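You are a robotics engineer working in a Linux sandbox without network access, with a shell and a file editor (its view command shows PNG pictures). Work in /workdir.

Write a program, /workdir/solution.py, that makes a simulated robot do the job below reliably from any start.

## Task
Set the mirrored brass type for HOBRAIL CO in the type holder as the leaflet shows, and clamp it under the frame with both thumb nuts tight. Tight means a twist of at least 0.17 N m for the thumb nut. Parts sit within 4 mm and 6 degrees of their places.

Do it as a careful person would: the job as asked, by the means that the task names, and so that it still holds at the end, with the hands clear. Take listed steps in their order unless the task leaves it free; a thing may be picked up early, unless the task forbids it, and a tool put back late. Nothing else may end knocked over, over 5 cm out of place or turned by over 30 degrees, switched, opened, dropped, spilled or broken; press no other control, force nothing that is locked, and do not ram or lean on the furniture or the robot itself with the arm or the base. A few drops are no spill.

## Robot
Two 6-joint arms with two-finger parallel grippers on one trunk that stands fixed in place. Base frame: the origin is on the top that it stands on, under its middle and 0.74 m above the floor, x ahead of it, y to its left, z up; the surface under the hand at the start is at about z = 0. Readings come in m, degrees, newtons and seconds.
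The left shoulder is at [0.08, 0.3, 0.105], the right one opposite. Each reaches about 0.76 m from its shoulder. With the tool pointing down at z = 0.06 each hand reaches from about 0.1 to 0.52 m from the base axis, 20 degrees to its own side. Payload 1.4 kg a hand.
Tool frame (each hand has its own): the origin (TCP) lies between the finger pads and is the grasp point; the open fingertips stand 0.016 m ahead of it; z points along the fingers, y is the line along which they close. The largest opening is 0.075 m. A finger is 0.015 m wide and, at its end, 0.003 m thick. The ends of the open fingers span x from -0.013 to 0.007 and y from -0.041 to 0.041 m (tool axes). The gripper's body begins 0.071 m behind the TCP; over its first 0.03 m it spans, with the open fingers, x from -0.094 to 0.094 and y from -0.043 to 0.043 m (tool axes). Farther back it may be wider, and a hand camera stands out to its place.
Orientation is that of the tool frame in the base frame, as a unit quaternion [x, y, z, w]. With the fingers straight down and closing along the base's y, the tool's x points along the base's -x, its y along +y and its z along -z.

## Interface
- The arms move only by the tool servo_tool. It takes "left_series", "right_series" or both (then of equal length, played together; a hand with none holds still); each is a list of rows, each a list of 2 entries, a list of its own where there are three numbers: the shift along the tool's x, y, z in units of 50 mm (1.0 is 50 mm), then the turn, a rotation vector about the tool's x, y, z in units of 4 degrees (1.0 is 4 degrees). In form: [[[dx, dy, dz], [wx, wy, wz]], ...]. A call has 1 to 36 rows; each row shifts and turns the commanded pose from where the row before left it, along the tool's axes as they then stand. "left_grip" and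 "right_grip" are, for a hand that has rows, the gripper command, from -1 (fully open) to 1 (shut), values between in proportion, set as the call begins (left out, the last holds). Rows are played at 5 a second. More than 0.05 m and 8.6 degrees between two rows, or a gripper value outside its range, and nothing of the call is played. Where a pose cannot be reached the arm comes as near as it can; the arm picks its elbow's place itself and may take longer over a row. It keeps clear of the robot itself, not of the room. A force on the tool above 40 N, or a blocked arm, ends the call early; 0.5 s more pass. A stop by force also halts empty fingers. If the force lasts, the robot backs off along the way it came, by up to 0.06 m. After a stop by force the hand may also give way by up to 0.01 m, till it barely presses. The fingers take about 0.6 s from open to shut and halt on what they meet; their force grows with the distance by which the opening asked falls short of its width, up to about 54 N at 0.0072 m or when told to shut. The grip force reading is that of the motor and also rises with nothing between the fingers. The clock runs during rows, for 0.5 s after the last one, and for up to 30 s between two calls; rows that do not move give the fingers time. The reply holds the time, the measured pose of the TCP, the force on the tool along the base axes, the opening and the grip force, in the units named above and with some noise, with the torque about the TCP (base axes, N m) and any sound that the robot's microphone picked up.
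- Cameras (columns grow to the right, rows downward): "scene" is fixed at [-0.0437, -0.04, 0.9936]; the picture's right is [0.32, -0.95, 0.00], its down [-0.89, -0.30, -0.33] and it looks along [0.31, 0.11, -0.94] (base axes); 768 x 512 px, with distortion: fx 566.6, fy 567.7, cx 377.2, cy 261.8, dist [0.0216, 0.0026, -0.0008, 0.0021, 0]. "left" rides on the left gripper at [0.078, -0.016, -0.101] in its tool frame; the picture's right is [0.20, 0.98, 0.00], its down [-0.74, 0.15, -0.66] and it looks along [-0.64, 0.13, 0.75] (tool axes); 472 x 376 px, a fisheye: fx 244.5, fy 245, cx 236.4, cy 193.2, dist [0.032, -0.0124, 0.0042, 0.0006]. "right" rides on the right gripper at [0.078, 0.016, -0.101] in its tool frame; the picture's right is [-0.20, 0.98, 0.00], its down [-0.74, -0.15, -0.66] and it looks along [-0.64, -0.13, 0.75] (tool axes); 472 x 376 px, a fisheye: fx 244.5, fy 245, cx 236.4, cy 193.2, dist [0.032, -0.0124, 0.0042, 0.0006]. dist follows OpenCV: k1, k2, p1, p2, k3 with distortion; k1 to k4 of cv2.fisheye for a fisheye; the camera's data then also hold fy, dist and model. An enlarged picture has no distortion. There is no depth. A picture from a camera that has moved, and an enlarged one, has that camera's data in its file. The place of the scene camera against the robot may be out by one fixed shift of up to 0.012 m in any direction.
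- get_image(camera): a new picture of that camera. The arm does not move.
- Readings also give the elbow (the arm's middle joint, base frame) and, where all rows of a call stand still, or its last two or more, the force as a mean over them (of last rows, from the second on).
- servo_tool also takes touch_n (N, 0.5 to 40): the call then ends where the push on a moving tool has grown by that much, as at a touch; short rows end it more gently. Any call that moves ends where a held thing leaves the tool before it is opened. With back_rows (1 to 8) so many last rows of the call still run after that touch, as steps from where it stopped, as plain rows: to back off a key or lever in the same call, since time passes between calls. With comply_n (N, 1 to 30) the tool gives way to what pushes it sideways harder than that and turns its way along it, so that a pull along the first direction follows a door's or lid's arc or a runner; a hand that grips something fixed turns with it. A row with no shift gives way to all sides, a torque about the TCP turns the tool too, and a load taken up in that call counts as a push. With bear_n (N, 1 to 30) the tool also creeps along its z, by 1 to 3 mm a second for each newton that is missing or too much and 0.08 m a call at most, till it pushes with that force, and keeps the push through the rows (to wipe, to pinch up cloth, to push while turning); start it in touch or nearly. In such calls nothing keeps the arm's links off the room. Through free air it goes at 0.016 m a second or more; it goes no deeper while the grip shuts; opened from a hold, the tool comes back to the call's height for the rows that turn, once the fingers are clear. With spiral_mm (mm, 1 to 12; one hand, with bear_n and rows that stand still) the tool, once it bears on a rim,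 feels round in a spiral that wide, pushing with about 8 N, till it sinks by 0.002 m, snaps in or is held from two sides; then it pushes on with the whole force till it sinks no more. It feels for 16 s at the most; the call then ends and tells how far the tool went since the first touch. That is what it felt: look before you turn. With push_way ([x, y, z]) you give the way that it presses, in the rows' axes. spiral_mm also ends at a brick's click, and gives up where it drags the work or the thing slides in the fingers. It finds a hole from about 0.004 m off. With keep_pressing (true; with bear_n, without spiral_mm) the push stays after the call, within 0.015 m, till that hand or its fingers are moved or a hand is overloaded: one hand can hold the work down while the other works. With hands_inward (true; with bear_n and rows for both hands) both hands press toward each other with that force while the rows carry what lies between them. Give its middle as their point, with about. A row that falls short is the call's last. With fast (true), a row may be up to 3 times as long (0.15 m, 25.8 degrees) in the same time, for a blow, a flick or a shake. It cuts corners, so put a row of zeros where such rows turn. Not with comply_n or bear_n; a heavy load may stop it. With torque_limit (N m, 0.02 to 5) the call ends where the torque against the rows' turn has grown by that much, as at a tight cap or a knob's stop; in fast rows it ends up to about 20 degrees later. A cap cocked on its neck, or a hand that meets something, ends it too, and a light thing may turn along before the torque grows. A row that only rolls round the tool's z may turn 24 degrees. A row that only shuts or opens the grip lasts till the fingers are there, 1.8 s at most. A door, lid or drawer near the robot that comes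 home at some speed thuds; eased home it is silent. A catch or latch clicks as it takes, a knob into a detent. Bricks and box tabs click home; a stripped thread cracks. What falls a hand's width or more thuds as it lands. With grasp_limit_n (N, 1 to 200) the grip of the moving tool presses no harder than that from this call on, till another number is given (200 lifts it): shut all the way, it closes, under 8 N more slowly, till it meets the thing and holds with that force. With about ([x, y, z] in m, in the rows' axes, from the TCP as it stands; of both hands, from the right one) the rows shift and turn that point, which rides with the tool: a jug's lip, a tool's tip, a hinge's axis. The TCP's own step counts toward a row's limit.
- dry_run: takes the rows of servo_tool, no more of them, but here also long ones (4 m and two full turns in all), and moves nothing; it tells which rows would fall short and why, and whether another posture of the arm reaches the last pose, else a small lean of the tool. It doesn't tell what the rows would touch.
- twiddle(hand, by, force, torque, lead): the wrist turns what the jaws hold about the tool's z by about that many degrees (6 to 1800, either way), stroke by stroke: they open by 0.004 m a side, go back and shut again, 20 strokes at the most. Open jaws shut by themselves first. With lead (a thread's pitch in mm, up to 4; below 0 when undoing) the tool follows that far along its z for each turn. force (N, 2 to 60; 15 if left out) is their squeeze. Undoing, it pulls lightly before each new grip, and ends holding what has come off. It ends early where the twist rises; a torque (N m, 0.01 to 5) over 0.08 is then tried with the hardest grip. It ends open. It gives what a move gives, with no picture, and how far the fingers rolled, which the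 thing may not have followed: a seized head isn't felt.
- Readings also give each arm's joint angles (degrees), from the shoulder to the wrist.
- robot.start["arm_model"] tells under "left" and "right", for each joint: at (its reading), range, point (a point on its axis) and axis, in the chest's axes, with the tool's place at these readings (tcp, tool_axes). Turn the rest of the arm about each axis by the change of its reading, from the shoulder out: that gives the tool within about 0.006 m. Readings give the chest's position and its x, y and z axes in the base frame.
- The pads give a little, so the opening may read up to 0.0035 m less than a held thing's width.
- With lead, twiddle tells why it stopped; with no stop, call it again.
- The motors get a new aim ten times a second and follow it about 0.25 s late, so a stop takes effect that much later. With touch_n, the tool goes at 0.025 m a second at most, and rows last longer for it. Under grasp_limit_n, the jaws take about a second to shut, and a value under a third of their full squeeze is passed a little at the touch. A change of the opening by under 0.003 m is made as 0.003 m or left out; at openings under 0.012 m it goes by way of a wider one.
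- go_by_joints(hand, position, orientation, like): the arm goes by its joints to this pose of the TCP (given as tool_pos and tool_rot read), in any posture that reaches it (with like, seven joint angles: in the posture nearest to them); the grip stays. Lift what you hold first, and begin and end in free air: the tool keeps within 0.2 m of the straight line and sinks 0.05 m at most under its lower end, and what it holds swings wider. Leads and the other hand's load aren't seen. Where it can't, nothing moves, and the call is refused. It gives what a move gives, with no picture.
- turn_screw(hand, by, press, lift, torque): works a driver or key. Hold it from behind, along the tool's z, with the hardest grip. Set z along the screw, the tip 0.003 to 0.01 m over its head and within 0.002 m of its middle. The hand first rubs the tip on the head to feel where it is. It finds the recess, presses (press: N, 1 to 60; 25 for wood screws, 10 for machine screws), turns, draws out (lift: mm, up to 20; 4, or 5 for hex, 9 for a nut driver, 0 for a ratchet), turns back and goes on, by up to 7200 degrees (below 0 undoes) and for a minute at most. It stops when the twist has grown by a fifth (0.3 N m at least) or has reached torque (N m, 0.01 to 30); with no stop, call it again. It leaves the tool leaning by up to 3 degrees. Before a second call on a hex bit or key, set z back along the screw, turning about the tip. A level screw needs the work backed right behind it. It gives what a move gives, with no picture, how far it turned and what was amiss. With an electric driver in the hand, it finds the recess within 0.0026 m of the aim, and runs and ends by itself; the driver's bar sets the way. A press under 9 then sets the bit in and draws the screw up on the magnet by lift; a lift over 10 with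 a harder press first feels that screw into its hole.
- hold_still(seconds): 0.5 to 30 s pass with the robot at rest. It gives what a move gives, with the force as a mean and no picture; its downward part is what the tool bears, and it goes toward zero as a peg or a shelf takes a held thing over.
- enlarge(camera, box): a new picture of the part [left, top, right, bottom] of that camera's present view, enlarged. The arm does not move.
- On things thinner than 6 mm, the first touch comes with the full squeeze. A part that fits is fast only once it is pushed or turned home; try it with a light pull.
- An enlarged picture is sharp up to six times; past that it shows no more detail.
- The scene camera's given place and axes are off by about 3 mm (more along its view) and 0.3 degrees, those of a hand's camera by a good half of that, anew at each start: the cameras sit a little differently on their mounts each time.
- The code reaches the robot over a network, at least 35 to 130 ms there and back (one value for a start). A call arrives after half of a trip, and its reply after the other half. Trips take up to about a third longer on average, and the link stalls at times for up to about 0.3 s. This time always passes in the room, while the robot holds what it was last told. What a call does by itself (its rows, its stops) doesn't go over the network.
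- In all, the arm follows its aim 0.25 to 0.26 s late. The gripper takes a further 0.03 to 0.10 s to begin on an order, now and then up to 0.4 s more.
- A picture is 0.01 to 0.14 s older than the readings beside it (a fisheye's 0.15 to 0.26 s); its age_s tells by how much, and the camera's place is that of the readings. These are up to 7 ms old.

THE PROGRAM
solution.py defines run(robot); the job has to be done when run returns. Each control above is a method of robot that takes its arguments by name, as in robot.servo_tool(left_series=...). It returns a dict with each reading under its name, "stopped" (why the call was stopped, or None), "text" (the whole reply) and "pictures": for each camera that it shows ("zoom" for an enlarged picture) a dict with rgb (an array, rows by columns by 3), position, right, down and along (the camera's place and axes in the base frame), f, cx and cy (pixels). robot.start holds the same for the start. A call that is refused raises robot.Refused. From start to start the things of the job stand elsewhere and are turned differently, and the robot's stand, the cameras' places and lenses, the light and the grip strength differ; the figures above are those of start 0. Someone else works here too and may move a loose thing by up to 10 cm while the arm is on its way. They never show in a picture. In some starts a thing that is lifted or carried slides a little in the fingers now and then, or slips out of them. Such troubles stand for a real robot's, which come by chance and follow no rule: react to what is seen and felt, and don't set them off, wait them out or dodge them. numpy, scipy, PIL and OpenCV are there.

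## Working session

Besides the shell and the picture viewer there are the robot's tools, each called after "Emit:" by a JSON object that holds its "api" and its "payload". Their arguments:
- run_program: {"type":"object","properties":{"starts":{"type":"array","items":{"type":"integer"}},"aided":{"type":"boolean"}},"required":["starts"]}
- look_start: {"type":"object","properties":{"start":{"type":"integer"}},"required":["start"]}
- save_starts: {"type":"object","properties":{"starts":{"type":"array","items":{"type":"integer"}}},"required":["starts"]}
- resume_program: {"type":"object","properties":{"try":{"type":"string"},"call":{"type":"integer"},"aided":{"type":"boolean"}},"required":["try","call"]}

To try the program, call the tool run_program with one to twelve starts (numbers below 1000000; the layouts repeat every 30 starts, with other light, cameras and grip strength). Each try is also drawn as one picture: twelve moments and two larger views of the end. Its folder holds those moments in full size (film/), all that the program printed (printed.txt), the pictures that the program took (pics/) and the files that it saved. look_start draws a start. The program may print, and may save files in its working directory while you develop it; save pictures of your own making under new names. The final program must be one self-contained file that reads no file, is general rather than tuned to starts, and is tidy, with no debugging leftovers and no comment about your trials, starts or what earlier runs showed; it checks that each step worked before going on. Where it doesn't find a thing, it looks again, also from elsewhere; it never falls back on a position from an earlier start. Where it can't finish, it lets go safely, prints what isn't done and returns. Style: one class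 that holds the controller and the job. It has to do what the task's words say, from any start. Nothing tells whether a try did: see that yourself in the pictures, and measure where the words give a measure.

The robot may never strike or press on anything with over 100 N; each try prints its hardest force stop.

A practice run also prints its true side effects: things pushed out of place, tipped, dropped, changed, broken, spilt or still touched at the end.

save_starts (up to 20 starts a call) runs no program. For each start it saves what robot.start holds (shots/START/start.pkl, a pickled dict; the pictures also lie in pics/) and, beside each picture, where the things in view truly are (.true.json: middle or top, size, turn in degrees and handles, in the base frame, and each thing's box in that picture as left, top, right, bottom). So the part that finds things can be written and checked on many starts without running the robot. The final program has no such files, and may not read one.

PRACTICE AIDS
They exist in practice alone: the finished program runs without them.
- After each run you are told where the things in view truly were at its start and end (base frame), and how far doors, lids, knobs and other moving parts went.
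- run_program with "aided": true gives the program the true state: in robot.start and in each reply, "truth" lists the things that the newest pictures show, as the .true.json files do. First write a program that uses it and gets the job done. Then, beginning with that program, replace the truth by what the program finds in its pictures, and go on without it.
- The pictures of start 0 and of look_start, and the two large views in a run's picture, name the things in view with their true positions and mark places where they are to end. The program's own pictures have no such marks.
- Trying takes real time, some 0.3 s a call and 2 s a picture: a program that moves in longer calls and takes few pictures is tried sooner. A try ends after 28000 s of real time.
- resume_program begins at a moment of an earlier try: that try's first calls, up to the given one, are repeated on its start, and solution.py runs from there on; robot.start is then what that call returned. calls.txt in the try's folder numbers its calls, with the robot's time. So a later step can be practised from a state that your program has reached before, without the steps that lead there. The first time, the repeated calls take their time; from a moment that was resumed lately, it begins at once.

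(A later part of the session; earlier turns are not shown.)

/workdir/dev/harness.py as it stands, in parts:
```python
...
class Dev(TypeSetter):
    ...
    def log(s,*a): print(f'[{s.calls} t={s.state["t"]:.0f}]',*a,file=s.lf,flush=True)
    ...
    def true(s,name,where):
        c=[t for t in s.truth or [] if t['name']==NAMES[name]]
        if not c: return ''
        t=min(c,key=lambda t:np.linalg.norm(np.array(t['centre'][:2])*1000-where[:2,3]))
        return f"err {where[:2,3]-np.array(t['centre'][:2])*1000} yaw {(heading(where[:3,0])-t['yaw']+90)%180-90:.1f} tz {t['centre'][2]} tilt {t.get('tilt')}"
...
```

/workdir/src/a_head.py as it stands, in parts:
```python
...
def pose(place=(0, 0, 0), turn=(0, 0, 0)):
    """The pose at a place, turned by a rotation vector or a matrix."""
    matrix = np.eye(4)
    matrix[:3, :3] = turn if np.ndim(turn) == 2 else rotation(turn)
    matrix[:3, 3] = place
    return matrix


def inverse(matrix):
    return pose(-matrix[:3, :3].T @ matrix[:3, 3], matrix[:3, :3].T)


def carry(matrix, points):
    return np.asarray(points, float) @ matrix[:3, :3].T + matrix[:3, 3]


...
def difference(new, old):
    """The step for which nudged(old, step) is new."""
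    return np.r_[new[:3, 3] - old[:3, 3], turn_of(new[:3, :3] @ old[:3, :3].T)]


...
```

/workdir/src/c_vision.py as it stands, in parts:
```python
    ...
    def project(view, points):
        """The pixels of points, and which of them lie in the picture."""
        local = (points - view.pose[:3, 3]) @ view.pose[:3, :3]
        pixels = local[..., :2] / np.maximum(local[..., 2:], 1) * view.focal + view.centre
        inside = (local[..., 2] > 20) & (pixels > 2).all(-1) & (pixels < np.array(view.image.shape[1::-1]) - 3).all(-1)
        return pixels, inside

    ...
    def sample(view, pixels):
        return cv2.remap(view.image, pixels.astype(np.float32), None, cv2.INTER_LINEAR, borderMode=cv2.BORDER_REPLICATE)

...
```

```bash
cd /workdir; cat src/d_find.py src/e_plan.py src/f_job.py
```

```text
    def calibrate_arm(self, hand):
        """Learns an arm's errors from varied views of the holder and the frame."""
        options = [(part, target, self.solve(hand, target)) for part in (self.frame, self.holder)
                   for end in (-80, 0, 80) for target in self.vantages(hand, carry(part.pose, [end, 0, 0]), (110, 130), 15)]
        visited, good = [self.joints(hand)], 0
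        while options and good < 8 and len(visited) < 12:
            novelty = [min(np.linalg.norm((joints - other) * [2, 2, 2, 2, 2, 1]) for other in visited) for _, _, joints in options]
            _, target, joints = options.pop(int(np.argmax(novelty) if good else np.argmin(novelty)))
            visited.append(joints)
            self.travel(hand, target, 110)
            for part in (self.frame, self.holder):
                view = self.shoot(hand, carry(part.pose, part.shape.corners * [1.1, 1.8, 1]))
                found = view and self.locate(view, part, part.pose, 1.5, 0.3)
                if found and found.share > 0.45 and found.score > 0.6 and found.strain < 6:
                    self.absorb(found)
                    good += 1
        return good >= 3

    def vantages(self, hand, point, heights, margin=6):
        """Tool poses from which the hand's camera has a clear view of a point."""
        for yaw, lean, height in itertools.product(range(-180, 180, 30), (0, 20), heights):
            target = pointing_down([0, 0, height], yaw, lean)
            eye = carry(target, self.arms[hand].mount[:3, 3])
            ahead = (eye[2] - point[2]) * np.tan(np.radians(lean * 0.6 + 12))
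            target[:2, 3] = point[:2] - eye[:2] - rotation([0, 0, yaw])[:2, 0] * ahead
            if self.feasible(hand, target, 40, margin):
                yield target

    # ---- The bench ----

    def park(self, hand, bearing=50, radius=220):
        arm = self.arms[hand]
        place = arm.points[0] * [1, 1, 0] + rotation([0, 0, bearing * arm.side]) @ [radius, 0, 150]
        self.travel(hand, pointing_down(place, bearing * arm.side, 22), 110)

    def find_fixtures(self):
        """Finds the board, the holder and the frame through the scene camera."""
        view = self.shoot("scene", box_corners((60, -520, 0), (560, 620, 0)))
        shape, middle = board_shape(), np.array([300.0, 0, BOARD_TOP])
        start = self.sweep(self.edge_maps(view, middle, 750, 4), shape, pose(middle), np.arange(70, 110, 0.7), 250)[0][1]
        board = self.fit(view, shape, start, self.view_spread(view, start, 6, 1), [])
        view = self.shoot("scene", box_corners((80, -280, 0), (500, 420, 0)))
        choices = []
        for part, floor in ((self.holder, 0), (self.frame, FRAME_REST)):
            maps = self.edge_maps(view, middle + [0, 0, floor + part.shape.plane], 460, 2.5)
            starts = []
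            for _, start in self.sweep(maps, part.shape, pose(middle + [0, 0, floor]), np.arange(0, 180, 1.5), 300, 3):
                if len(starts) < 3 and all(np.linalg.norm(start[:3, 3] - other[:3, 3]) > 35 for other in starts):
                    starts.append(start)
            fits = [self.fit(view, part.shape, start, self.view_spread(view, start, 5, 1.5), []) for start in starts]
            choices.append([found for found in fits if found is not None])

        def merit(pair):
            tops = [carry(found.pose, [(x, y, found.shape.plane) for x in range(-100, 101, 20) for y in (-18, 18)]) for found in pair]
            dark, bright = (np.median(self.sample(view, self.project(view, top)[0][None])) for top in tops)
            apart = np.linalg.norm(pair[0].pose[:2, 3] - pair[1].pose[:2, 3]) > 45
            return pair[0].score + pair[1].score + 0.2 * np.sign(bright - dark) - 2 * (not apart)

        pair = max(itertools.product(*choices), key=merit, default=None)
        if pair is None or board is None or board.score < 0.3:
            return False
        self.board = self.levelled(board.pose, BOARD_TOP)
        for part, rough, floor in zip((self.holder, self.frame), pair, (0, FRAME_REST)):
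            guess = self.levelled(rough.pose, BOARD_TOP + floor)
            view = self.shoot("scene", carry(guess, part.shape.corners * [1.1, 1.5, 1]))
            found = self.locate(view, part, guess, 4, 0.5)
            if found is None or found.score < 0.55:
                return False
            part.pose = self.levelled(self.absorb(found), BOARD_TOP + floor)
        return True

    @staticmethod
    def levelled(where, height):
        """A long part's pose laid flat at a height, with its x axis toward the robot's left."""
        return pose([*where[:2, 3], height], [0, 0, heading(where[:3, 0]) % 180])

    def floor(self, point):
        """The height of the board or the table at a point."""
        on_board = (abs(carry(inverse(self.board), point)[:2]) < np.array(BOARD_SIZE) / 2).all()
        return BOARD_TOP if on_board else 0.0

    def surroundings(self, hand):
        """The leaflet behind the board and the robot's own posts, as solids."""
        edge = -BOARD_SIZE[1] / 2 - 6
        leaflet = [(x, y, z) for x in (-600, 600) for y, z in ((edge, -20), (edge - 130, 300), (edge - 400, 300), (edge - 400, -20))]
        posts = [arm.points[0] * [1, 1, 0] for arm in self.arms.values()] + [np.zeros(3)]
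        return [solid(carry(self.board, leaflet))] + [
            solid(np.vstack([circle(0, 42, z, 8) for z in (-20, 150)]) + post) for post in posts]

    def hand_points(self, hand, opening):
        """Points spread over the fingers, the body and the camera, in the tool frame."""
        points = [box_corners(*(self.arms[hand].mount[:3, 3] + [[-14, -14, -24], [20, 14, 8]]))]
        for hull in hand_hulls(opening):
            first, second = np.triu_indices(len(hull), 1)
            points += [hull] + [hull[first] + (hull[second] - hull[first]) * share for share in (0.2, 0.5)]
        return np.vstack(points)

    def feasible(self, hand, target, opening, margin):
        """Whether the arm reaches a pose and keeps a margin to the surroundings there."""
        joints = self.solve(hand, target)
        if joints is None or self.slack(hand, joints) < 4:
            return False
        return clearance(carry(target, self.hand_points(hand, opening)), self.surroundings(hand)) > margin

    # ---- Loose parts ----

    def judge(self, found):
        """Rates a fit of a small part from 0 to about 1, by its edges and its letter."""
        shape, view = found.shape, found.view
        middle = shape.corners.mean(0)
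        colours = self.sample(view, self.project(view, carry(found.pose, middle + (shape.points - middle) * 0.7))[0][None])[0]
        brass = (colours[:, 0] - colours[:, 2] > 0.24).mean()
        if (brass > 0.25) == (shape.name == "_"):
            return 0.0
        if shape.glyph is None or found.pose[2, 2] < 0.8:
            return found.score
        return 0.6 * found.score + 0.45 * self.glyph_match(view, shape, found.pose, view.blockers)

    def identify(self, view, maps, centre, kinds):
        """The part, out of (shape, rest) kinds, that best explains the edges near centre."""
        trials = []
        for shape, rest in kinds:
            yaws = np.arange(0, (shape.period or 1) if rest == 0 else 360, 7.5)
            for score, start in self.sweep(maps, shape, pose(centre) @ shape.rests[rest], yaws, 11)[:3]:
                if rest == 0 and shape.glyph is not None:
                    score = 0.8 * score + 0.15 * self.glyph_match(view, shape, start, [])
                trials.append((score, shape, rest, start))
        trials.sort(key=lambda trial: -trial[0])
        occluders = view.blockers + [planes for part in (self.holder, self.frame) for planes in placed(part.shape.solids, self.whereabouts(part))]
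        fits = []
        for score, shape, rest, start in trials[:8]:
            found = score > 0.2 and self.fit(view, shape, start, self.view_spread(view, start, 1.2, 4), occluders)
            if found and found.share > 0.6:
                found.rest, found.merit = rest, self.judge(found)
                fits.append(found)
        return max(fits, key=lambda found: found.merit, default=None)

    def spot(self, view, centre, radius, kinds):
        """All small parts that a picture shows within a square around centre."""
        maps = self.edge_maps(view, np.r_[centre[:2], BOARD_TOP + 22], radius + 45, 1.0)
        if view.camera != "scene":
            for hull in hand_hulls(self.opening(view.camera))[:3]:
                self.blank(maps, carry(self.tool(view.camera), hull), 3)
        for part in (self.holder, self.frame):
            self.blank(maps, carry(self.whereabouts(part), part.shape.corners), 2)
        sums = np.array([cv2.blur(layer, (24, 24)) for layer in maps.layers])
        busy = np.minimum(sums[:4], sums[4:]).max(0)
        columns, rows = np.meshgrid(*[np.arange(len(busy))] * 2)
        ground = maps.origin + np.dstack([columns, rows, 0 * rows])
        local = carry(inverse(self.board), ground)
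        busy[busy < maximum_filter(busy, 9)] = 0
        busy[(abs(ground - centre)[..., :2] > radius).any(-1) | (local[..., 1] < -BOARD_SIZE[1] / 2)] = 0
        finds = []
        for _ in range(14):
            peak = np.unravel_index(busy.argmax(), busy.shape)
            if busy[peak] < 0.035:
                break
            floor = self.floor(ground[peak])
            middle = maps.eye + (ground[peak] - maps.eye) * (floor + 15 - maps.eye[2]) / (maps.origin[2] - maps.eye[2])
            found = self.identify(view, maps, np.r_[middle[:2], floor], kinds)
            busy[np.hypot(rows - peak[0], columns - peak[1]) < 15] = 0
            if found and found.merit > 0.55:
                finds.append(found)
                column, row = self.cast(maps, carry(found.pose, found.shape.corners).mean(0))
                busy[np.hypot(rows - row, columns - column) < 24] = 0
        return finds

    # ---- Planning ----

    def effort(self, hand, target, opening, obstacles):
        """How awkward a tool pose is among the obstacles; None if it can't be taken."""
        joints = self.solve(hand, target)
        above = None if joints is None else self.solve(hand, pose([0, 0, 42]) @ target)
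        if above is None:
            return None
        slack = min(self.slack(hand, joints), self.slack(hand, above) + 3)
        points = carry(target, self.hand_points(hand, opening))
        local = carry(inverse(self.board), points)
        ground = (points[:, 2] - BOARD_TOP * (abs(local[:, :2]) < np.array(BOARD_SIZE) / 2 + 3).all(1)).min()
        room = min(clearance(points, self.surroundings(hand)) - 5, clearance(points[points[:, 2] < 60], obstacles), ground + 1)
        if slack < 5 or room < 2:
            return None
        lean = np.degrees(np.arccos(min(1, -target[2, 2])))
        return (lean / 25) ** 2 + 6 / slack + 2 / room

    def holds(self, part, where):
        """The effort of each (hand, grasp number) that can take a part lying at a pose."""
        obstacles, efforts = self.obstacles(part), {}
        for number, grasp in enumerate(part.shape.grasps):
            target = where @ grasp.pose
            if target[2, 2] < -0.6 and abs(target[2, 1]) < 0.16:
                for hand in HANDS:
                    effort = self.effort(hand, target, grasp.width + 14, obstacles)
                    if effort is not None:
                        efforts[hand, number] = effort
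        return efforts

    def free_spots(self, part):
        """A few clear places on the board: near each arm and between the two."""
        grid = carry(self.board, list(itertools.product(range(-390, 391, 15), range(-100, 136, 15), [0])))
        others = self.obstacles(part)
        room = np.min([((grid + [0, 0, 7]) @ planes[:, :3].T + planes[:, 3]).max(1) for planes in others], axis=0)
        reach = np.array([np.linalg.norm(grid[:, :2] - arm.points[0, :2], axis=1) for arm in self.arms.values()])
        crowding = 8 * np.maximum(0, 55 - room) + 1e4 * (room < 30)
        spots = []
        for strain in (abs(reach - 270).max(0), abs(reach - 270).max(0), abs(reach[0] - 260), abs(reach[1] - 260)):
            spots.append(grid[np.argmin(strain + crowding)])
            crowding = crowding + 1e4 * (np.linalg.norm(grid - spots[-1], axis=1) < 60)
        return spots

    def plan(self, part, goals):
        """The first move (hand, grasp, destination) on the easiest way to the goals; no destination is the goal itself."""
        here = self.holds(part, part.pose)

        def link(first, second):
            return min(((first[key] + second[key], key) for key in first if key in second), default=(np.inf, None))

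        effort, key = link(here, goals)
        best = (effort, key, None)
        for rests in ([0], range(len(part.shape.rests))):
            if best[0] < (3.5 if rests == [0] else np.inf):
                break
            stops = [pose(spot, [0, 0, yaw]) @ part.shape.rests[rest]
                     for spot in self.free_spots(part) for rest in rests for yaw in range(0, 360, 30)]
            holds = [self.holds(part, stop) for stop in stops]
            costs = [link(efforts, goals)[0] for efforts in holds]
            for _ in range(2):
                costs = [min(cost, min(2 + link(efforts, other)[0] + onward for other, onward in zip(holds, costs)))
                         for efforts, cost in zip(holds, costs)]
            for stop, efforts, cost in zip(stops, holds, costs):
                effort, key = link(here, efforts)
                if 2 + effort + cost < best[0]:
                    best = (2 + effort + cost, key, stop)
        return None if best[1] is None else (best[1][0], part.shape.grasps[best[1][1]], best[2])

    # ---- Picking and carrying ----

    def look_at(self, hand, part, place, turn):
        """The pose of a lying part as this hand's camera sees it now; None if it is not where it was."""
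        view = self.shoot(hand, carry(part.pose, box_corners(part.shape.corners.min(0) - 20, part.shape.corners.max(0) + 20)))
        found = view and self.locate(view, part, part.pose, place, turn)
        if not found or found.share < 0.3 or found.strain > 7 or self.judge(found) < 0.6:
            return None
        seen = self.absorb(found)
        part.pose = self.settled(part, seen)
        return seen

    def settled(self, part, seen):
        """The pose in which a part seen so must lie on the floor under it."""
        rest = part.shape.rests[part.rest]
        base = seen @ inverse(rest)
        middle = carry(seen, part.shape.corners).mean(0)
        flat = pose([0, 0, self.floor(middle)], [0, 0, heading(base[:3, 0])]) @ rest
        flat[:2, 3] += (middle - carry(flat, part.shape.corners).mean(0))[:2]
        return flat

    def pick(self, hand, part, grasp):
        """Takes a part, aiming by the hand's camera on the way down; tells whether it is held."""
        arm = self.arms[hand]
        self.grip(hand, grasp.width + 14)
        self.travel(hand, pose([0, 0, 45]) @ part.pose @ grasp.pose)
        for height, place, turn in ((18, 4, 4), (0, 2, 2)):
            for _ in range(3):
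                seen = self.look_at(hand, part, place, turn)
                if seen is None:
                    return False
                target = pose([0, 0, height]) @ seen @ grasp.pose
                miss = difference(target, self.tool(hand))
                if height or np.linalg.norm(miss[:2]) < 2.5:
                    break
                self.move(hand, pose([0, 0, 18]) @ target)
            self.move(hand, target, step=8)
        for _ in range(2):
            seen = self.look_at(hand, part, 2, 2)
            if seen is None or (abs(difference(seen @ grasp.pose, self.tool(hand))[:3]) < [1.5, 1.5, 0.9]).all():
                break
            self.move(hand, seen @ grasp.pose)
        before = inverse(part.pose if seen is None else seen) @ self.tool(hand)
        self.grip(hand, 0, grasp_limit_n=30)
        self.play(hand, [STILL] * 2)
        arm.load, arm.grasp = part, self.squared(before, grasp)
        self.shift(hand, [0, 0, 45], step=10)
        return self.check_load(hand)

    @staticmethod
    def squared(actual, grasp):
        """The grasp once the closing pads have centred the part and turned it flat against them."""
        error = difference(inverse(actual), inverse(grasp.pose))
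        return inverse(nudged(inverse(grasp.pose), error * [1, 0, 1, 0, 1, 0]))

    def check_load(self, hand):
        """Measures how the held part sits in the fingers; tells whether it is still there."""
        arm, tool = self.arms[hand], self.tool(hand)
        part, guess = arm.load, tool @ inverse(arm.grasp)
        if self.opening(hand) < 6:
            return False
        view = self.shoot(hand, carry(guess, box_corners(part.shape.corners.min(0) - 10, part.shape.corners.max(0) + 10)))
        found = self.fit(view, part.shape, guess, spread_along(pose(turn=tool[:3, :3]), [1.5, 0.35, 1.5, 0.5, 4, 0.5]), view.blockers)
        if found is None or found.score < 0.5:
            return False
        arm.grasp = inverse(found.pose) @ tool
        return True

    def release(self, hand, width):
        """Opens the fingers a little and lifts them clear."""
        arm = self.arms[hand]
        self.grip(hand, width + 9)
        arm.load = None
        self.shift(hand, [0, 0, 40], step=10)

    def put_down(self, hand, part, grasp, where):
        """Sets the held part down at a free place."""
        arm = self.arms[hand]
        self.travel(hand, pose([0, 0, 40]) @ where @ arm.grasp)
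        if not self.check_load(hand):
            return False
        self.move(hand, pose([0, 0, 6]) @ where @ arm.grasp, step=10)
        self.move(hand, pose([0, 0, -3]) @ where @ arm.grasp, step=3)
        part.rest = int(np.argmax([rest[2, :3] @ where[2, :3] for rest in part.shape.rests]))
        part.pose = self.settled(part, self.tool(hand) @ inverse(arm.grasp))
        self.release(hand, grasp.width)
        return self.look_at(hand, part, 3, 4) is not None

    # ---- Setting the type ----

    def see_holder(self, hand, around, reach=75):
        """The pose of the holder with what is set in it, as this hand's camera sees it; None if it can't be seen."""
        members = [part for part in self.parts if part.seat is not None]
        shape = joined(self.holder.shape, [(part.shape, part.seat) for part in members])
        middle = carry(inverse(self.holder.pose), around)[0]
        low, high = max(middle - reach, -135), min(middle + reach, 135)
        view = self.shoot(hand, carry(self.holder.pose, box_corners((low, -34, 0), (high, 34, 38))))
        if view is None:
            return None
        spread = self.view_spread(view, self.holder.pose, 1, 0.3)
        found = self.fit(view, shape, self.holder.pose, spread, view.blockers + self.obstacles(self.holder, *members))
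        if found is None or found.score < 0.55 or found.strain > 7:
            return None
        seen = self.absorb(found)
        self.holder.pose = self.levelled(seen, BOARD_TOP)
        return seen

    def held_in(self, hand, frame):
        """The pose of the held part in another pose's frame."""
        return inverse(frame) @ self.tool(hand) @ inverse(self.arms[hand].grasp)

    def insert(self, hand, block, edge):
        """Sets the held block into the slot against the edge at which the line now ends."""
        arm, half = self.arms[hand], block.shape.width / 2
        room = SLOT_SIZE[0] / 2 - edge - 2 * half
        home, gap, rim = edge + half, min(7, max(3, room - 4)), HOLDER_SIZE[2]
        ahead = np.sign(-self.holder.pose[:3, 0] @ (self.holder.pose @ pose(turn=[0, 0, 180]) @ arm.grasp)[:3, 0])

        def at(holder, x, y, z, roll=0.0, pitch=0.0):
            return holder @ pose([x, y, z], rotation([roll, pitch, 0]) @ rotation([0, 0, 180])) @ arm.grasp

        def ease(side):
            joints = self.solve(hand, at(self.holder.pose, home, 0, 45, 8 * side))
            return -1 if joints is None else self.slack(hand, joints)

        side = max((1, -1), key=ease)
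        roll, offset = 8 * side, 2.5 * side
        self.travel(hand, at(self.holder.pose, home + gap + min(0, 45 * ahead), offset, 55, roll), 100)
        if not self.check_load(hand):
            return False
        for height in (42, 28, 27):
            holder = self.see_holder(hand, self.tool(hand)[:3, 3] + self.tool(hand)[:3, 0] * 40)
            if holder is None:
                return False
            self.note(hand, holder, height)
            self.move(hand, at(holder, home + gap, offset, height, roll), step=8)
        holder = self.see_holder(hand, self.tool(hand)[:3, 3] + self.tool(hand)[:3, 0] * 40)
        self.note(hand, holder, 'hover')
        pitch = 2
        way = [(home + gap, offset, rim - 2, roll), (home + min(gap, room - 3), -6 * side, rim - 4, roll),
               (home + min(gap, room - 3), -4 * side, SLOT_FLOOR + 3.5, 0), (home + min(gap, room - 3), 0, SLOT_FLOOR + 3.5, 0, pitch),
               (home - 7, 0, SLOT_FLOOR + 3.5, 0, pitch), (home - 5, 0, SLOT_FLOOR - 2, 0, pitch)]
        for k, point in enumerate(way):
            self.move(hand, at(holder, *point), step=2.5, onward=k > 0)
            seen = self.see_holder(hand, self.tool(hand)[:3, 3] + self.tool(hand)[:3, 0] * 40)
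            self.note(hand, seen, np.round(point, 1))
        self.check_load(hand)
        now = self.held_in(hand, seen)
        if now[2, 3] > SLOT_FLOOR + 4:
            return False
        block.seat = pose([now[0, 3], 0, SLOT_FLOOR], [0, 0, 180])
        self.grip(hand, HEAD_DEPTH + 9)
        arm.load = None
        self.move(hand, at(holder, home, 0, SLOT_FLOOR + 30), at(holder, home + min(0, 30 * ahead) - 20 * (ahead > 0) * 0, 0, SLOT_FLOOR + 50), step=10, onward=True)
        return self.measure_line(hand)

    def measure_line(self, hand):
        """Measures where the set blocks stand."""
        blocks = [block for block in self.blocks if block.seat is not None]
        holder = self.see_holder(hand, carry(self.holder.pose, blocks[-1].seat[:3, 3]))
        for block in blocks[-3:]:
            guess = holder @ block.seat
            view = self.shoot(hand, carry(guess, box_corners((-25, -25, 0), (25, 25, 25))))
            found = view and self.fit(view, block.shape, guess, spread_along(guess, [2, 0.6, 0.4, 0.4, 0.4, 1.5]), view.blockers + self.obstacles(block))
            if found:
                where = inverse(holder) @ found.pose
                self.log('   SEAT', block.shape.name, where[:3, 3], round(found.score, 2), self.true_rel(block.shape.name, found.pose))
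                block.seat = pose([*where[:2, 3], SLOT_FLOOR], [0, 0, heading(where[:3, 0])])
        return True
```

```bash
cd /workdir; cat dev/harness.py solution.py dev/t_spot.py dev/sheet.py; ls runs shots; ls shots/0 shots/0/pics; ls start0/pics
```

```text
import sys,time,pickle,os; sys.path.insert(0,'/workdir/dev')
from main import *
import main
from PIL import Image
np.set_printoptions(precision=2,suppress=True,linewidth=170)
def overlay(s,found,name,rgb=None):
    v=found.view; im=(np.exp(v.image)-25).clip(0,255); im=(255*(im/255)**.7).astype(np.uint8)
    u,ok=s.project(v,carry(found.pose,found.shape.points[found.shown]))
    for x,y in u[ok]: im[int(round(y)),int(round(x))]=(255,0,0); im[int(round(y)),int(round(x))+1]=(255,0,0)
    cv2.putText(im,f'{found.shape.name} {found.score:.2f} sh{found.share:.2f} st{found.strain:.1f}',(4,14),0,.45,(0,255,0),1)
    if name: Image.fromarray(im).save(name+'.jpg',quality=88)
    return im
NAMES={**{c:f'letter {c.lower()} block' for c in 'HOBRAILC'},'_':'spacer block','nut':'thumb nut','holder':'type holder','frame':'clamp frame','board':'type board'}
class Dev(TypeSetter):
    def __init__(s,robot):
        s.truth=s.truth0=robot.start.get('truth'); s.n=0; s.calls=0; s.lf=open('dbg.txt','w'); s.t0=time.time()
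        super().__init__(robot)
    def log(s,*a): print(f'[{s.calls} t={s.state["t"]:.0f}]',*a,file=s.lf,flush=True)
    def call(s,name,**k):
        r=super().call(name,**k); s.calls+=1
        if r.get('stopped'): s.log('STOP',name,r['stopped'][:200])
        if r.get('truth'): s.truth=r['truth']
        s.last=r
        return r
    def true(s,name,where):
        c=[t for t in s.truth or [] if t['name']==NAMES[name]]
        if not c: return ''
        t=min(c,key=lambda t:np.linalg.norm(np.array(t['centre'][:2])*1000-where[:2,3]))
        return f"err {where[:2,3]-np.array(t['centre'][:2])*1000} yaw {(heading(where[:3,0])-t['yaw']+90)%180-90:.1f} tz {t['centre'][2]} tilt {t.get('tilt')}"
    def show(s,tag,f):
        s.n+=1
        if f is None: s.log(s.n,tag,None); return
        overlay(s,f,f'v{s.n:03d}')
        v=f.view; pickle.dump(dict(png=cv2.imencode('.jpg',(np.exp(v.image)-24.5).clip(0,255).astype(np.uint8),[1,97])[1],view={k:x for k,x in vars(v).items() if k not in('image','device')},fit={k:x for k,x in vars(f).items() if k!='view'},truth=s.truth,tag=tag,state={k:x for k,x in s.state.items() if k not in('truth','text','pictures','arm_model')}),open(f'v{s.n:03d}.pkl','wb'))
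        s.log(s.n,tag,f.view.camera,f.shape.name,f'sc {f.score:.2f} sh {f.share:.2f} st {f.strain:.1f}',difference(f.pose,f.guess).round(1),s.true(f.shape.name,f.pose) if f.shape.name in NAMES else '')
    def locate(s,view,part,*a,**k):
        f=super().locate(view,part,*a,**k); s.show('locate',f); return f
    def check_load(s,hand):
        s.keep=True; ok=super().check_load(hand); s.keep=False
        g=inverse(s.arms[hand].grasp); s.log('   load',ok,'w',round(s.opening(hand),1),'F',s.state[hand+'_finger_force'],'in tool',g[:3,3],turn_of(g@inverse(pose(turn=np.round(g[:3,:3])))) if abs(g[2,2])>.9 else '')
        return ok
    keep=False
    def true_rel(s,name,where):
        H=[t for t in s.truth or [] if 'holder' in t['name']]; c=[t for t in s.truth or [] if t['name']==NAMES[name]]
        if not H or not c: return ''
        t=min(c,key=lambda t:np.linalg.norm(np.array(t['centre'][:2])*1000-where[:2,3]))
        Hp=pose([*np.array(H[0]['centre'][:2])*1000,12],[0,0,H[0]['yaw']%180]); p=carry(inverse(Hp),np.array(t['centre'])*1000)
        return f"TRUE {p-[0,0,t['size'][2]*0+{'_':11.6,'nut':7.5,'frame':4}.get(name,12.5)]} tilt {t.get('tilt')}"
    def note(s,h,H,tag):
        if H is None: s.log('  ',tag,'no holder'); return
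        B=s.held_in(h,H); t=turn_of(B@pose(turn=[0,0,180*(B[0,0]<0)]))
        s.log('  ',tag,'at',B[:3,3].round(1),t.round(1),'F',s.state[h+'_force'],s.true_rel(s.arms[h].load.shape.name,H@B))
    def see_holder(s,*a,**k):
        s.keep=True; r=super().see_holder(*a,**k); s.keep=False; return r
    def fit(s,*a,**k):
        f=super().fit(*a,**k)
        if s.keep: s.show('fit',f)
        return f
    def plan(s,part,goals):
        t=time.time(); r=super().plan(part,goals)
        s.log('PLAN',part.shape.name,r and (r[0],r[1].axis,r[1].pose[:3,2].round(2),r[2] if r[2] is None else (r[2][:3,3].round(),r[2][2,:3].round(1))),f'{time.time()-t:.1f}s'); return r
    def snapshot(s,name,**k):
        d={a:b for a,b in s.__dict__.items() if a not in('robot','lf','last')}; d.update(k); pickle.dump(d,open(name,'wb'))
def restore(name):
    s=Dev.__new__(Dev); s.__dict__.update(pickle.load(open(name,'rb'))); s.lf=sys.stdout; return s
def from_truth(s):
    off=s.holder.pose[:2,3]-np.array([t for t in s.truth if 'holder' in t['name']][0]['centre'][:2])*1000
    pool=list(s.truth0)
    for p in s.blocks+s.nuts:
        c=[t for t in pool if t['name']==NAMES[p.shape.name]]
        if c: pool.remove(c[0]); p.pose=pose([*(np.array(c[0]['centre'][:2])*1000+off),12],[0,0,c[0]['yaw']])
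import sys; sys.path.insert(0,'/workdir/dev')
from harness import *
def run(robot):
    s=Dev(robot)
    for h in HANDS: s.park(h)
    s.find_fixtures(); from_truth(s)
    for h in HANDS:
        s.travel(h,pointing_down([280,250*s.arms[h].side,120],0),110)
        s.calibrate_mount(h); s.log('mount',s.arms[h].mount_error); s.grip(h,30); s.calibrate_arm(h); s.park(h)
    edge=-87.2; last=None
    for k,part in enumerate(s.blocks):
        w=part.shape.width
        seat=pose([edge+w/2+4,0,12],[0,0,180])
        for att in range(5):
            goals={key:e for key,e in s.holds(part,s.holder.pose@pose([0,0,8])@seat).items() if part.shape.grasps[key[1]].final}
            h,g,stop=s.plan(part,goals)
            if last and last!=h: s.park(last)
            last=h
            if not s.pick(h,part,g):
                s.log('pick failed'); s.arms[h].load=None; s.shift(h,[0,0,40]); s.park(h); s.call('get_image',camera='scene')
                c=[t for t in s.truth if t['name']==NAMES[part.shape.name]]; t=min(c,key=lambda t:np.linalg.norm(np.array(t['centre'][:2])*1000-part.pose[:2,3])+1e3*(t['centre'][2]>.03))
                off=s.holder.pose[:2,3]-np.array([t for t in s.truth if 'holder' in t['name']][0]['centre'][:2])*1000
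                s.log(t); part.pose=pose([*(np.array(t['centre'][:2])*1000+off),12],[0,0,t['yaw']]); continue
            if stop is None: break
            s.put_down(h,part,g,stop)
        if not s.insert(h,part,edge): s.log('insert failed'); return
        edge=part.seat[0,3]+w/2
        s.log('EDGE',edge,'ideal',-87.2+sum(b.shape.width for b in s.blocks[:k+1]))
from harness import *
import json
def truth(run):
    st=run.split('start')[-1]; th={}
    for f in ('scene','left','right'):
        for t in json.load(open(f'shots/{int(st)%30}/pics/000_{f}.true.json'))['things']: th[(t['name'],tuple(t['centre']))]=t
    return list(th.values())
for run in sys.argv[2:]:
    s=restore(f'runs/{run}/snap.pkl'); ims=[]; s.truth=truth(run)
    kinds=[(s.shapes[n],r) for n in list(WIDTHS)+['nut'] for r in range(1 if sys.argv[1]=='up' else len(s.shapes[n].rests))]
    for k,(v,P,st) in enumerate(s.views):
        v.image=v.image.astype(np.float32); t=time.time()
        if st: s.state=st
        finds=s.spot(v,P,75 if st else 110,kinds)
        im=(255*((np.exp(v.image)-25).clip(0,255)/255)**.7).astype(np.uint8)
        for f in finds:
            u,ok=s.project(v,carry(f.pose,f.shape.points[f.shown]))
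            for x,y in u[ok]: im[int(round(y)),int(round(x))]=(255,0,0)
            cv2.putText(im,f'{f.shape.name}{f.rest} {f.merit:.2f}',tuple(np.int32(u.min(0))),0,.6,(0,255,0),2)
        print(k,v.camera,f'{time.time()-t:.1f}s',' | '.join(f"{f.shape.name}{f.rest} {f.merit:.2f} {f.score:.2f} {s.true(f.shape.name,f.pose).split(' tz')[0]}" for f in finds))
        ims.append(cv2.resize(im,(int(im.shape[1]*300/im.shape[0]),300),interpolation=cv2.INTER_AREA))
    rows=[[]]
    for im in ims:
        if sum(i.shape[1] for i in rows[-1])+im.shape[1]>1800: rows.append([])
        rows[-1].append(im)
    Image.fromarray(np.vstack([np.pad(np.hstack(r),((0,0),(0,1800-sum(i.shape[1] for i in r)),(0,0))) for r in rows])).save(f'dev/spot_{run}.png')
import sys
from PIL import Image, ImageDraw
def sheet(files,out,cols=3,scale=1.0):
    ims=[Image.open(f).convert('RGB') for f in files]
    w=int(max(i.width for i in ims)*scale);h=int(max(i.height for i in ims)*scale)
    W=Image.new('RGB',(w*min(cols,len(ims)),h*((len(ims)+cols-1)//cols)))
    for j,i in enumerate(ims):
        i=i.resize((int(i.width*scale),int(i.height*scale)),Image.LANCZOS)
        ImageDraw.Draw(i).text((2,2),files[j].split('/')[-1],fill=(0,255,0))
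        W.paste(i,((j%cols)*w,(j//cols)*h))
    W.save(out)
if __name__=='__main__':
    sheet(sys.argv[4:],sys.argv[1],int(sys.argv[2]),float(sys.argv[3]))
runs:
002_start1
003_start1
004_start1
005_start1
006_start1
007_start11
007_start3
007_start4
008_start0
009_start0
009_start14
010_start1
011_start1
011_start12

shots:
0
1
10
11
12
13
14
15
16
17
18
19
2
3
4
5
6
7
8
9
shots/0:
pics
start.pkl

shots/0/pics:
000_left.json
000_left.png
000_left.true.json
000_right.json
000_right.png
000_right.true.json
000_scene.json
000_scene.png
000_scene.true.json
000_left.json
000_left.png
000_right.json
000_right.png
000_scene.json
000_scene.png
```

View /workdir/start0/pics/000_scene.png

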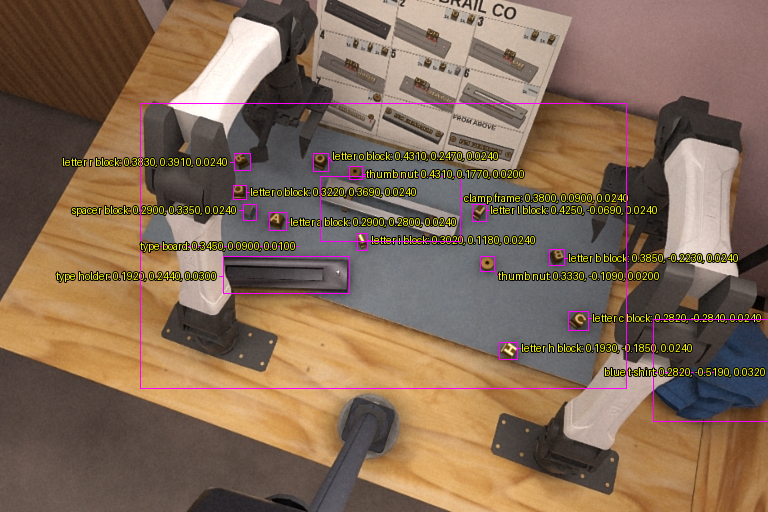

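```bash
cd /workdir; grep -n -A45 "PLAN O" runs/011_start1/dbg.txt | tail -42 | cut -c1-200; python3 - <<'E'
import json
for s in range(20):
    th={t['name']:t for t in json.load(open(f'shots/{s}/pics/000_scene.true.json'))['things']}
    print(s,[ (k[:6],[round(v*1000) for v in th[k]['centre'][:2]],round(th[k]['yaw'])) for k in ('type holder','clamp frame') if k in th])
E
```

```text
58:[85 t=139] PLAN O ('left', 1, array([ 0.,  0., -1.]), (array([302., 396.,  12.]), array([0., 0., 1.]))) 9.9s
59-[89 t=158] 40 locate left O sc 0.96 sh 1.00 st 2.4 [-1.6  0.7 -0.5  0.9  0.7 -0. ] err [-6.07 -7.98] yaw -0.0 tz 0.024 tilt 0
60-[91 t=160] 41 locate left O sc 0.95 sh 1.00 st 2.4 [ 0.3  0.8 -0.8  0.8  0.7  0.1] err [-5.21 -7.43] yaw 0.1 tz 0.024 tilt 0
61-[93 t=161] 42 locate left O sc 0.93 sh 1.00 st 1.9 [ 0.4 -0.  -0.4  0.7  0.5  0. ] err [-4.8  -7.88] yaw 0.1 tz 0.024 tilt 0
62-[95 t=162] 43 locate left O sc 0.95 sh 1.00 st 1.4 [-0.1  0.  -0.   0.5  0.4 -0.2] err [-4.9  -7.98] yaw -0.1 tz 0.024 tilt 0
63-[100 t=168] 44 fit left O sc 0.98 sh 0.76 st 0.8 [ 0.3 -0.1 -0.2  0.3 -0.2  0.1] err [-5.59 -7.84] yaw 0.6 tz 0.067 tilt 0
64-[100 t=168]    load True w 21.2 F 27.5 in tool [-0.13 -0.27 27.08] [-0.09 -0.76 -0.11]
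65-[102 t=172] 45 fit left O sc 0.96 sh 0.82 st 1.8 [-0.4 -0.6  0.2  0.  -0.1 -0. ] err [-5.34 -7.93] yaw 0.2 tz 0.069 tilt 2
66-[102 t=172]    load True w 21.2 F 26.9 in tool [ 0.16  0.37 26.89] [-0.01 -0.74 -0.07]
67-[107 t=178] 46 locate left O sc 0.94 sh 1.00 st 2.1 [-1.1 -0.3 -1.3  0.4  0.8 -0. ] err [-5.99 -7.56] yaw 0.3 tz 0.024 tilt 0
68:[107 t=178] PLAN O ('left', 1, array([ 0.,  0., -1.]), None) 0.2s
69-[110 t=187] 47 locate left O sc 0.86 sh 1.00 st 0.7 [ 1.1 -0.1  0.1  0.2 -0.2  0.2] err [-4.5  -7.65] yaw 0.4 tz 0.024 tilt 0
70-[112 t=189] 48 locate left O sc 0.87 sh 1.00 st 1.0 [ 0.6  0.2  0.6  0.2 -0.3  0.2] err [-4.06 -7.5 ] yaw 0.6 tz 0.024 tilt 0
71-[114 t=190] 49 locate left O sc 0.94 sh 1.00 st 1.0 [ 0.3  0.4  0.4 -0.3  0.3 -0.8] err [-3.88 -7.23] yaw -0.1 tz 0.024 tilt 0
72-[118 t=195] 50 fit left O sc 0.97 sh 0.65 st 1.7 [ 0.3  0.4  0.2 -0.4  0.2  0.2] err [-4.65 -8.27] yaw -0.4 tz 0.064 tilt 0
73-[118 t=195]    load True w 18.1 F 29.5 in tool [-1.56  0.49 28.45] [ 0.39 -0.22 -0.23]
74-[120 t=201] 51 fit left O sc 0.98 sh 0.63 st 0.7 [-0.  -0.3  0.3 -0.1 -0.2 -0. ] err [ 0.42 -9.41] yaw -0.1 tz 0.075 tilt 9
75-[120 t=201]    load True w 18.1 F 29.7 in tool [-1.84  0.6  28.16] [ 0.15 -0.24 -0.21]
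76-[121 t=201] 52 fit left holder sc 0.76 sh 0.56 st 3.6 [ 1.8  0.2  4.  -0.3  0.6  0.2] err [-1.79 -9.81] yaw 0.1 tz 0.03 tilt 0
77-[121 t=201]    42 at [-97.1  -1.6  51.5] [-8.8 -0.6 -0.3] F [0.0, 0.2, -0.5] TRUE [-97.72  -0.21  50.5 ] tilt 9
78-[123 t=203] 53 fit left holder sc 0.77 sh 0.35 st 2.6 [ 1.1 -1.   3.4 -0.2 -0.   0.1] err [ -1.58 -10.99] yaw 0.2 tz 0.03 tilt 0
79-[123 t=203]    28 at [-48.6  -0.6  39.3] [-7.7 -0.4 -0.1] F [0.0, -0.7, -0.5] TRUE [-49.95   1.64  37.5 ] tilt 8
80-[125 t=205] 54 fit left holder sc 0.74 sh 0.35 st 2.2 [ 0.1  1.7  2.1 -0.3  0.4 -0.1] err [-1.75 -9.05] yaw 0.2 tz 0.03 tilt 0
81-[125 t=205]    27 at [-53.5  -3.6  31.6] [-8.5 -0.1  0.1] F [0.5, -0.9, -0.6] TRUE [-53.14  -1.49  29.5 ] tilt 9
82-[127 t=206] 55 fit left holder sc 0.65 sh 0.37 st 3.4 [0.7 2.5 3.3 0.  0.8 0.1] err [-1.13 -6.96] yaw 0.3 tz 0.03 tilt 0
83-[127 t=206]    hover at [-53.1  -1.1  22. ] [-8.2  0.  -0. ] F [0.6, -1.1, 0.2] TRUE [-49.64   0.69  21.5 ] tilt 8
84-[129 t=207] 56 fit left holder sc 0.71 sh 0.38 st 2.9 [ 1.3  3.6  2.6 -0.1  0.5 -0.1] err [ 0.02 -3.83] yaw 0.2 tz 0.03 tilt 0
85-[129 t=207]    [-51.3  -2.5  20.   -8. ] at [-56.3  -2.6  21.9] [-7.7  0.1  0.1] F [0.4, -0.7, -0.7] TRUE [-49.03  -1.21  20.5 ] tilt 8
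86-[131 t=209] 57 fit left holder sc 0.80 sh 0.37 st 2.7 [ 0.7  5.   2.1  0.  -0.  -0.1] err [0.53 0.62] yaw 0.2 tz 0.03 tilt 0
87-[131 t=209]    [-51.3   6.   18.   -8. ] at [-60.1   0.2  20.2] [-7.4  0.8  0.1] F [2.1, -0.9, -0.6] TRUE [-46.79   1.62  17.5 ] tilt 8
88-[133 t=210] 58 fit left holder sc 0.78 sh 0.34 st 1.4 [ 0.6  2.   1.3  0.  -0.3  0.1] err [1.07 1.96] yaw 0.3 tz 0.03 tilt 0
89-[133 t=210]    [-51.3   4.   15.5   0. ] at [-62.    0.5  20.7] [ 0.2  0.7 -0.2] F [-0.5, 1.1, 0.4] TRUE [-48.38   0.05  18.5 ] tilt 1
90-[135 t=212] 59 fit left holder sc 0.79 sh 0.34 st 2.0 [ 0.8  0.2  1.6 -0.5 -0.2 -0.2] err [1.88 1.92] yaw 0.1 tz 0.03 tilt 0
91-[135 t=212]    [-51.3   0.   15.5   0.    2. ] at [-62.3  -0.5  17.3] [1.  1.6 0.1] F [1.0, -1.2, -0.2] TRUE [-47.12  -0.59  15.5 ] tilt 0
92-[137 t=214] 60 fit left holder sc 0.79 sh 0.36 st 1.8 [-1.4 -0.5  1.2 -0.5 -0.  -0.2] err [0.39 1.38] yaw -0.1 tz 0.03 tilt 0
93-[137 t=214]    [-65.3   0.   15.5   0.    2. ] at [-70.1  -0.3  19.2] [1.4 1.3 0.3] F [-1.1, 0.8, -0.5] TRUE [-54.4   -0.85  18.5 ] tilt 1
94-[139 t=215] 61 fit left holder sc 0.77 sh 0.35 st 1.0 [ 0.3 -0.6  0.6 -0.1 -0.3  0.3] err [0.74 0.87] yaw 0.2 tz 0.03 tilt 0
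95-[139 t=215]    [-63.3   0.   10.    0.    2. ] at [-69.9   0.   17.3] [ 1.5  1.9 -0. ] F [-0.3, -0.6, -0.8] TRUE [-55.66  -0.21  15.5 ] tilt 1
96-[140 t=215] 62 fit left O sc 0.96 sh 0.62 st 0.5 [ 0.1  0.2 -0.   0.3 -0.3  0.2] err [ -3.73 -12.42] yaw 0.3 tz 0.04 tilt 1
97-[140 t=215]    load True w 18.1 F 29.8 in tool [-1.61  0.63 28.19] [-0.03  0.1  -0.36]
98-[140 t=215] insert failed
0 [('type h', [192, 244], 107), ('clamp ', [380, 90], -90)]
1 [('type h', [238, 18], -108), ('clamp ', [380, 90], -90)]
2 [('type h', [219, -22], -91), ('clamp ', [324, -23], -91)]
3 [('type h', [222, -54], -90), ('clamp ', [327, -53], -90)]
4 [('type h', [276, 61], 73), ('clamp ', [380, 90], -90)]
5 [('type h', [236, -10], 101), ('clamp ', [358, 22], -88)]
6 [('type h', [275, 116], -74), ('clamp ', [380, 90], -90)]
7 [('type h', [275, 40], -90), ('clamp ', [380, 40], -90)]
8 [('type h', [167, 24], 116), ('clamp ', [330, 40], -90)]
9 [('type h', [238, 90], 123), ('clamp ', [375, 94], -90)]
10 [('type h', [239, 81], -110), ('clamp ', [365, 100], -90)]
11 [('type h', [275, 90], -90), ('clamp ', [380, 90], -90)]
12 [('type h', [275, 90], -90), ('clamp ', [380, 90], -90)]
13 [('type h', [211, 75], 87), ('clamp ', [380, 90], -90)]
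14 [('type h', [211, 28], 62), ('clamp ', [375, 93], -91)]
15 [('type h', [261, 118], -94), ('clamp ', [380, 190], -90)]
16 [('type h', [141, -52], 87), ('clamp ', [330, 90], -90)]
17 [('type h', [275, 90], -90), ('clamp ', [380, 90], -90)]
18 [('type h', [236, 117], 90), ('clamp ', [380, 90], -90)]
19 [('type h', [220, 2], 109), ('clamp ', [362, 84], -90)]
```

```bash
cd /workdir; python3 dev/sheet.py dev/s.png 3 1 runs/011_start1/v053.jpg runs/011_start1/v055.jpg runs/011_start1/v058.jpg
```

```text
(no output)
```

View /workdir/dev/s.png

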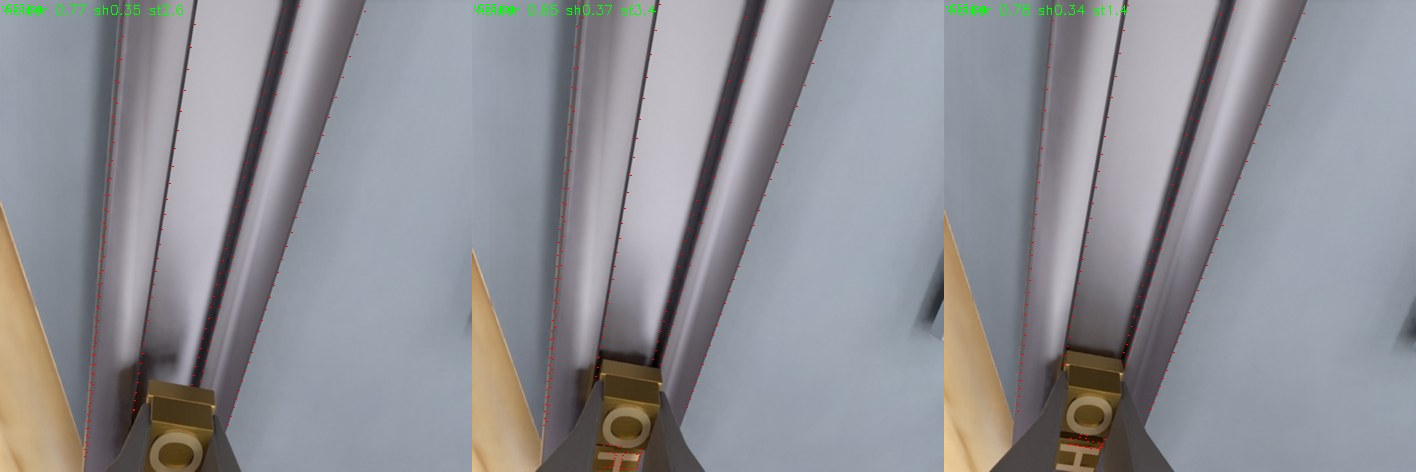

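```bash
cd /workdir; cat > dev/ba2.py <<'E'
from harness import *
import glob
from scipy.optimize import least_squares
s=Dev.__new__(Dev); s.random=np.random.default_rng(0)
def views(name,pat,minshare=.3):
    out=[]
    for f in sorted(glob.glob(pat)):
        d=pickle.load(open(f,'rb'))
        if d['fit']['shape'].name!=name or d['fit']['score']<.6 or d['fit']['share']<minshare or d['view']['camera']=='scene': continue
        v=Record(**d['view']); v.image=np.log(cv2.imdecode(d['png'],1).astype(np.float32)+25); out.append((f,v,Record(**d['fit']),d))
    return out
if __name__=='__main__':
    V=views(sys.argv[1],'runs/01*/v*.pkl'); print(len(V))
    # rectified mean profiles across long edges, by viewing angle
    rows=[]
    for f,v,F,d in V:
        eye=carry(inverse(F.pose),v.pose[:3,3]); print(f[5:],d['tag'],eye.round(),round(F.score,2),round(F.share,2),difference(F.pose,F.guess)[2].round(1))
E
python3 dev/ba2.py holder | awk 'NR<24'
```

```text
31
011_start1/v004.pkl locate [-77. -52. 214.] 0.8 1.0 4.3
011_start1/v006.pkl locate [-141.   57.  162.] 0.83 0.93 3.1
011_start1/v008.pkl locate [ 265. -102.  168.] 0.81 0.53 -1.6
011_start1/v010.pkl locate [ 98. -78. 190.] 0.73 0.5 0.4
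011_start1/v012.pkl locate [ 115. -112.  166.] 0.92 0.32 -4.1
011_start1/v014.pkl locate [-101.   42.  205.] 0.88 1.0 -3.2
011_start1/v016.pkl locate [ 86. -40. 196.] 0.91 0.94 4.3
011_start1/v018.pkl locate [-69. -43. 200.] 0.86 0.87 -1.3
011_start1/v020.pkl locate [ -34. -122.  169.] 0.88 0.5 -1.7
011_start1/v022.pkl locate [ 98.  72. 165.] 0.89 0.97 0.8
011_start1/v028.pkl fit [-151.   29.  186.] 0.75 0.38 -1.2
011_start1/v029.pkl fit [-150.   30.  169.] 0.77 0.37 -0.3
011_start1/v030.pkl fit [-152.   37.  152.] 0.76 0.35 -0.7
011_start1/v031.pkl fit [-149.   38.  154.] 0.73 0.34 -0.7
011_start1/v032.pkl fit [-151.   33.  146.] 0.74 0.35 0.3
011_start1/v033.pkl fit [-152.   37.  145.] 0.77 0.34 -0.6
011_start1/v034.pkl fit [-153.   19.  143.] 0.78 0.34 -0.9
011_start1/v035.pkl fit [-146.   18.  148.] 0.76 0.33 -0.7
011_start1/v036.pkl fit [-156.   17.  144.] 0.77 0.31 -0.7
011_start1/v037.pkl fit [-156.   16.  144.] 0.79 0.31 -1.0
011_start1/v039.pkl fit [-160.   15.  187.] 0.83 0.61 -0.4
011_start1/v052.pkl fit [-15.  34. 178.] 0.76 0.56 4.0
```

```bash
cd /workdir; cat > dev/ba3.py <<'E'
from ba2 import *
import matplotlib; matplotlib.use('Agg'); import matplotlib.pyplot as plt
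V=[x for x in views('holder','runs/011_start1/v*.pkl') if int(x[0][-7:-4]) in (4,6,10,22,32,58)]
fig,ax=plt.subplots(len(V),1,figsize=(14,11))
for a,(f,v,F,d) in zip(ax,V):
    eye=carry(inverse(F.pose),v.pose[:3,3]); x0=np.clip(eye[0]+(-25 if eye[0]>-40 else 50),-60,60)
    ys=np.arange(-42,42,.1); P=np.array([[(x,y,22) for y in ys] for x in np.arange(x0-8,x0+8)])
    u,ok=s.project(v,carry(F.pose,P)); a.plot(ys,s.sample(v,u).mean((0,2)))
    for y,z,c in [(27.75,22,'r'),(27.75,0,'m'),(11.6,22,'g'),(11.6,12,'c')]:
        for sg in (-1,1):
            if z<22 and (sg*(eye[1]-sg*y)>0)!=(y>20): continue
            a.axvline(eye[1]+(sg*y-eye[1])*(22-eye[2])/(z-eye[2]),color=c,lw=.7)
    a.set_ylabel(f[-8:-4]+' y%.0f'%eye[1]); a.set_xticks(range(-42,43,2)); a.set_xlim(-42,42)
plt.tight_layout(); plt.savefig('dev/s.png',dpi=90)
E
python3 dev/ba3.py 2>&1 | tail -3
```

```text
    import matplotlib; matplotlib.use('Agg'); import matplotlib.pyplot as plt
    ^^^^^^^^^^^^^^^^^
ModuleNotFoundError: No module named 'matplotlib'
```

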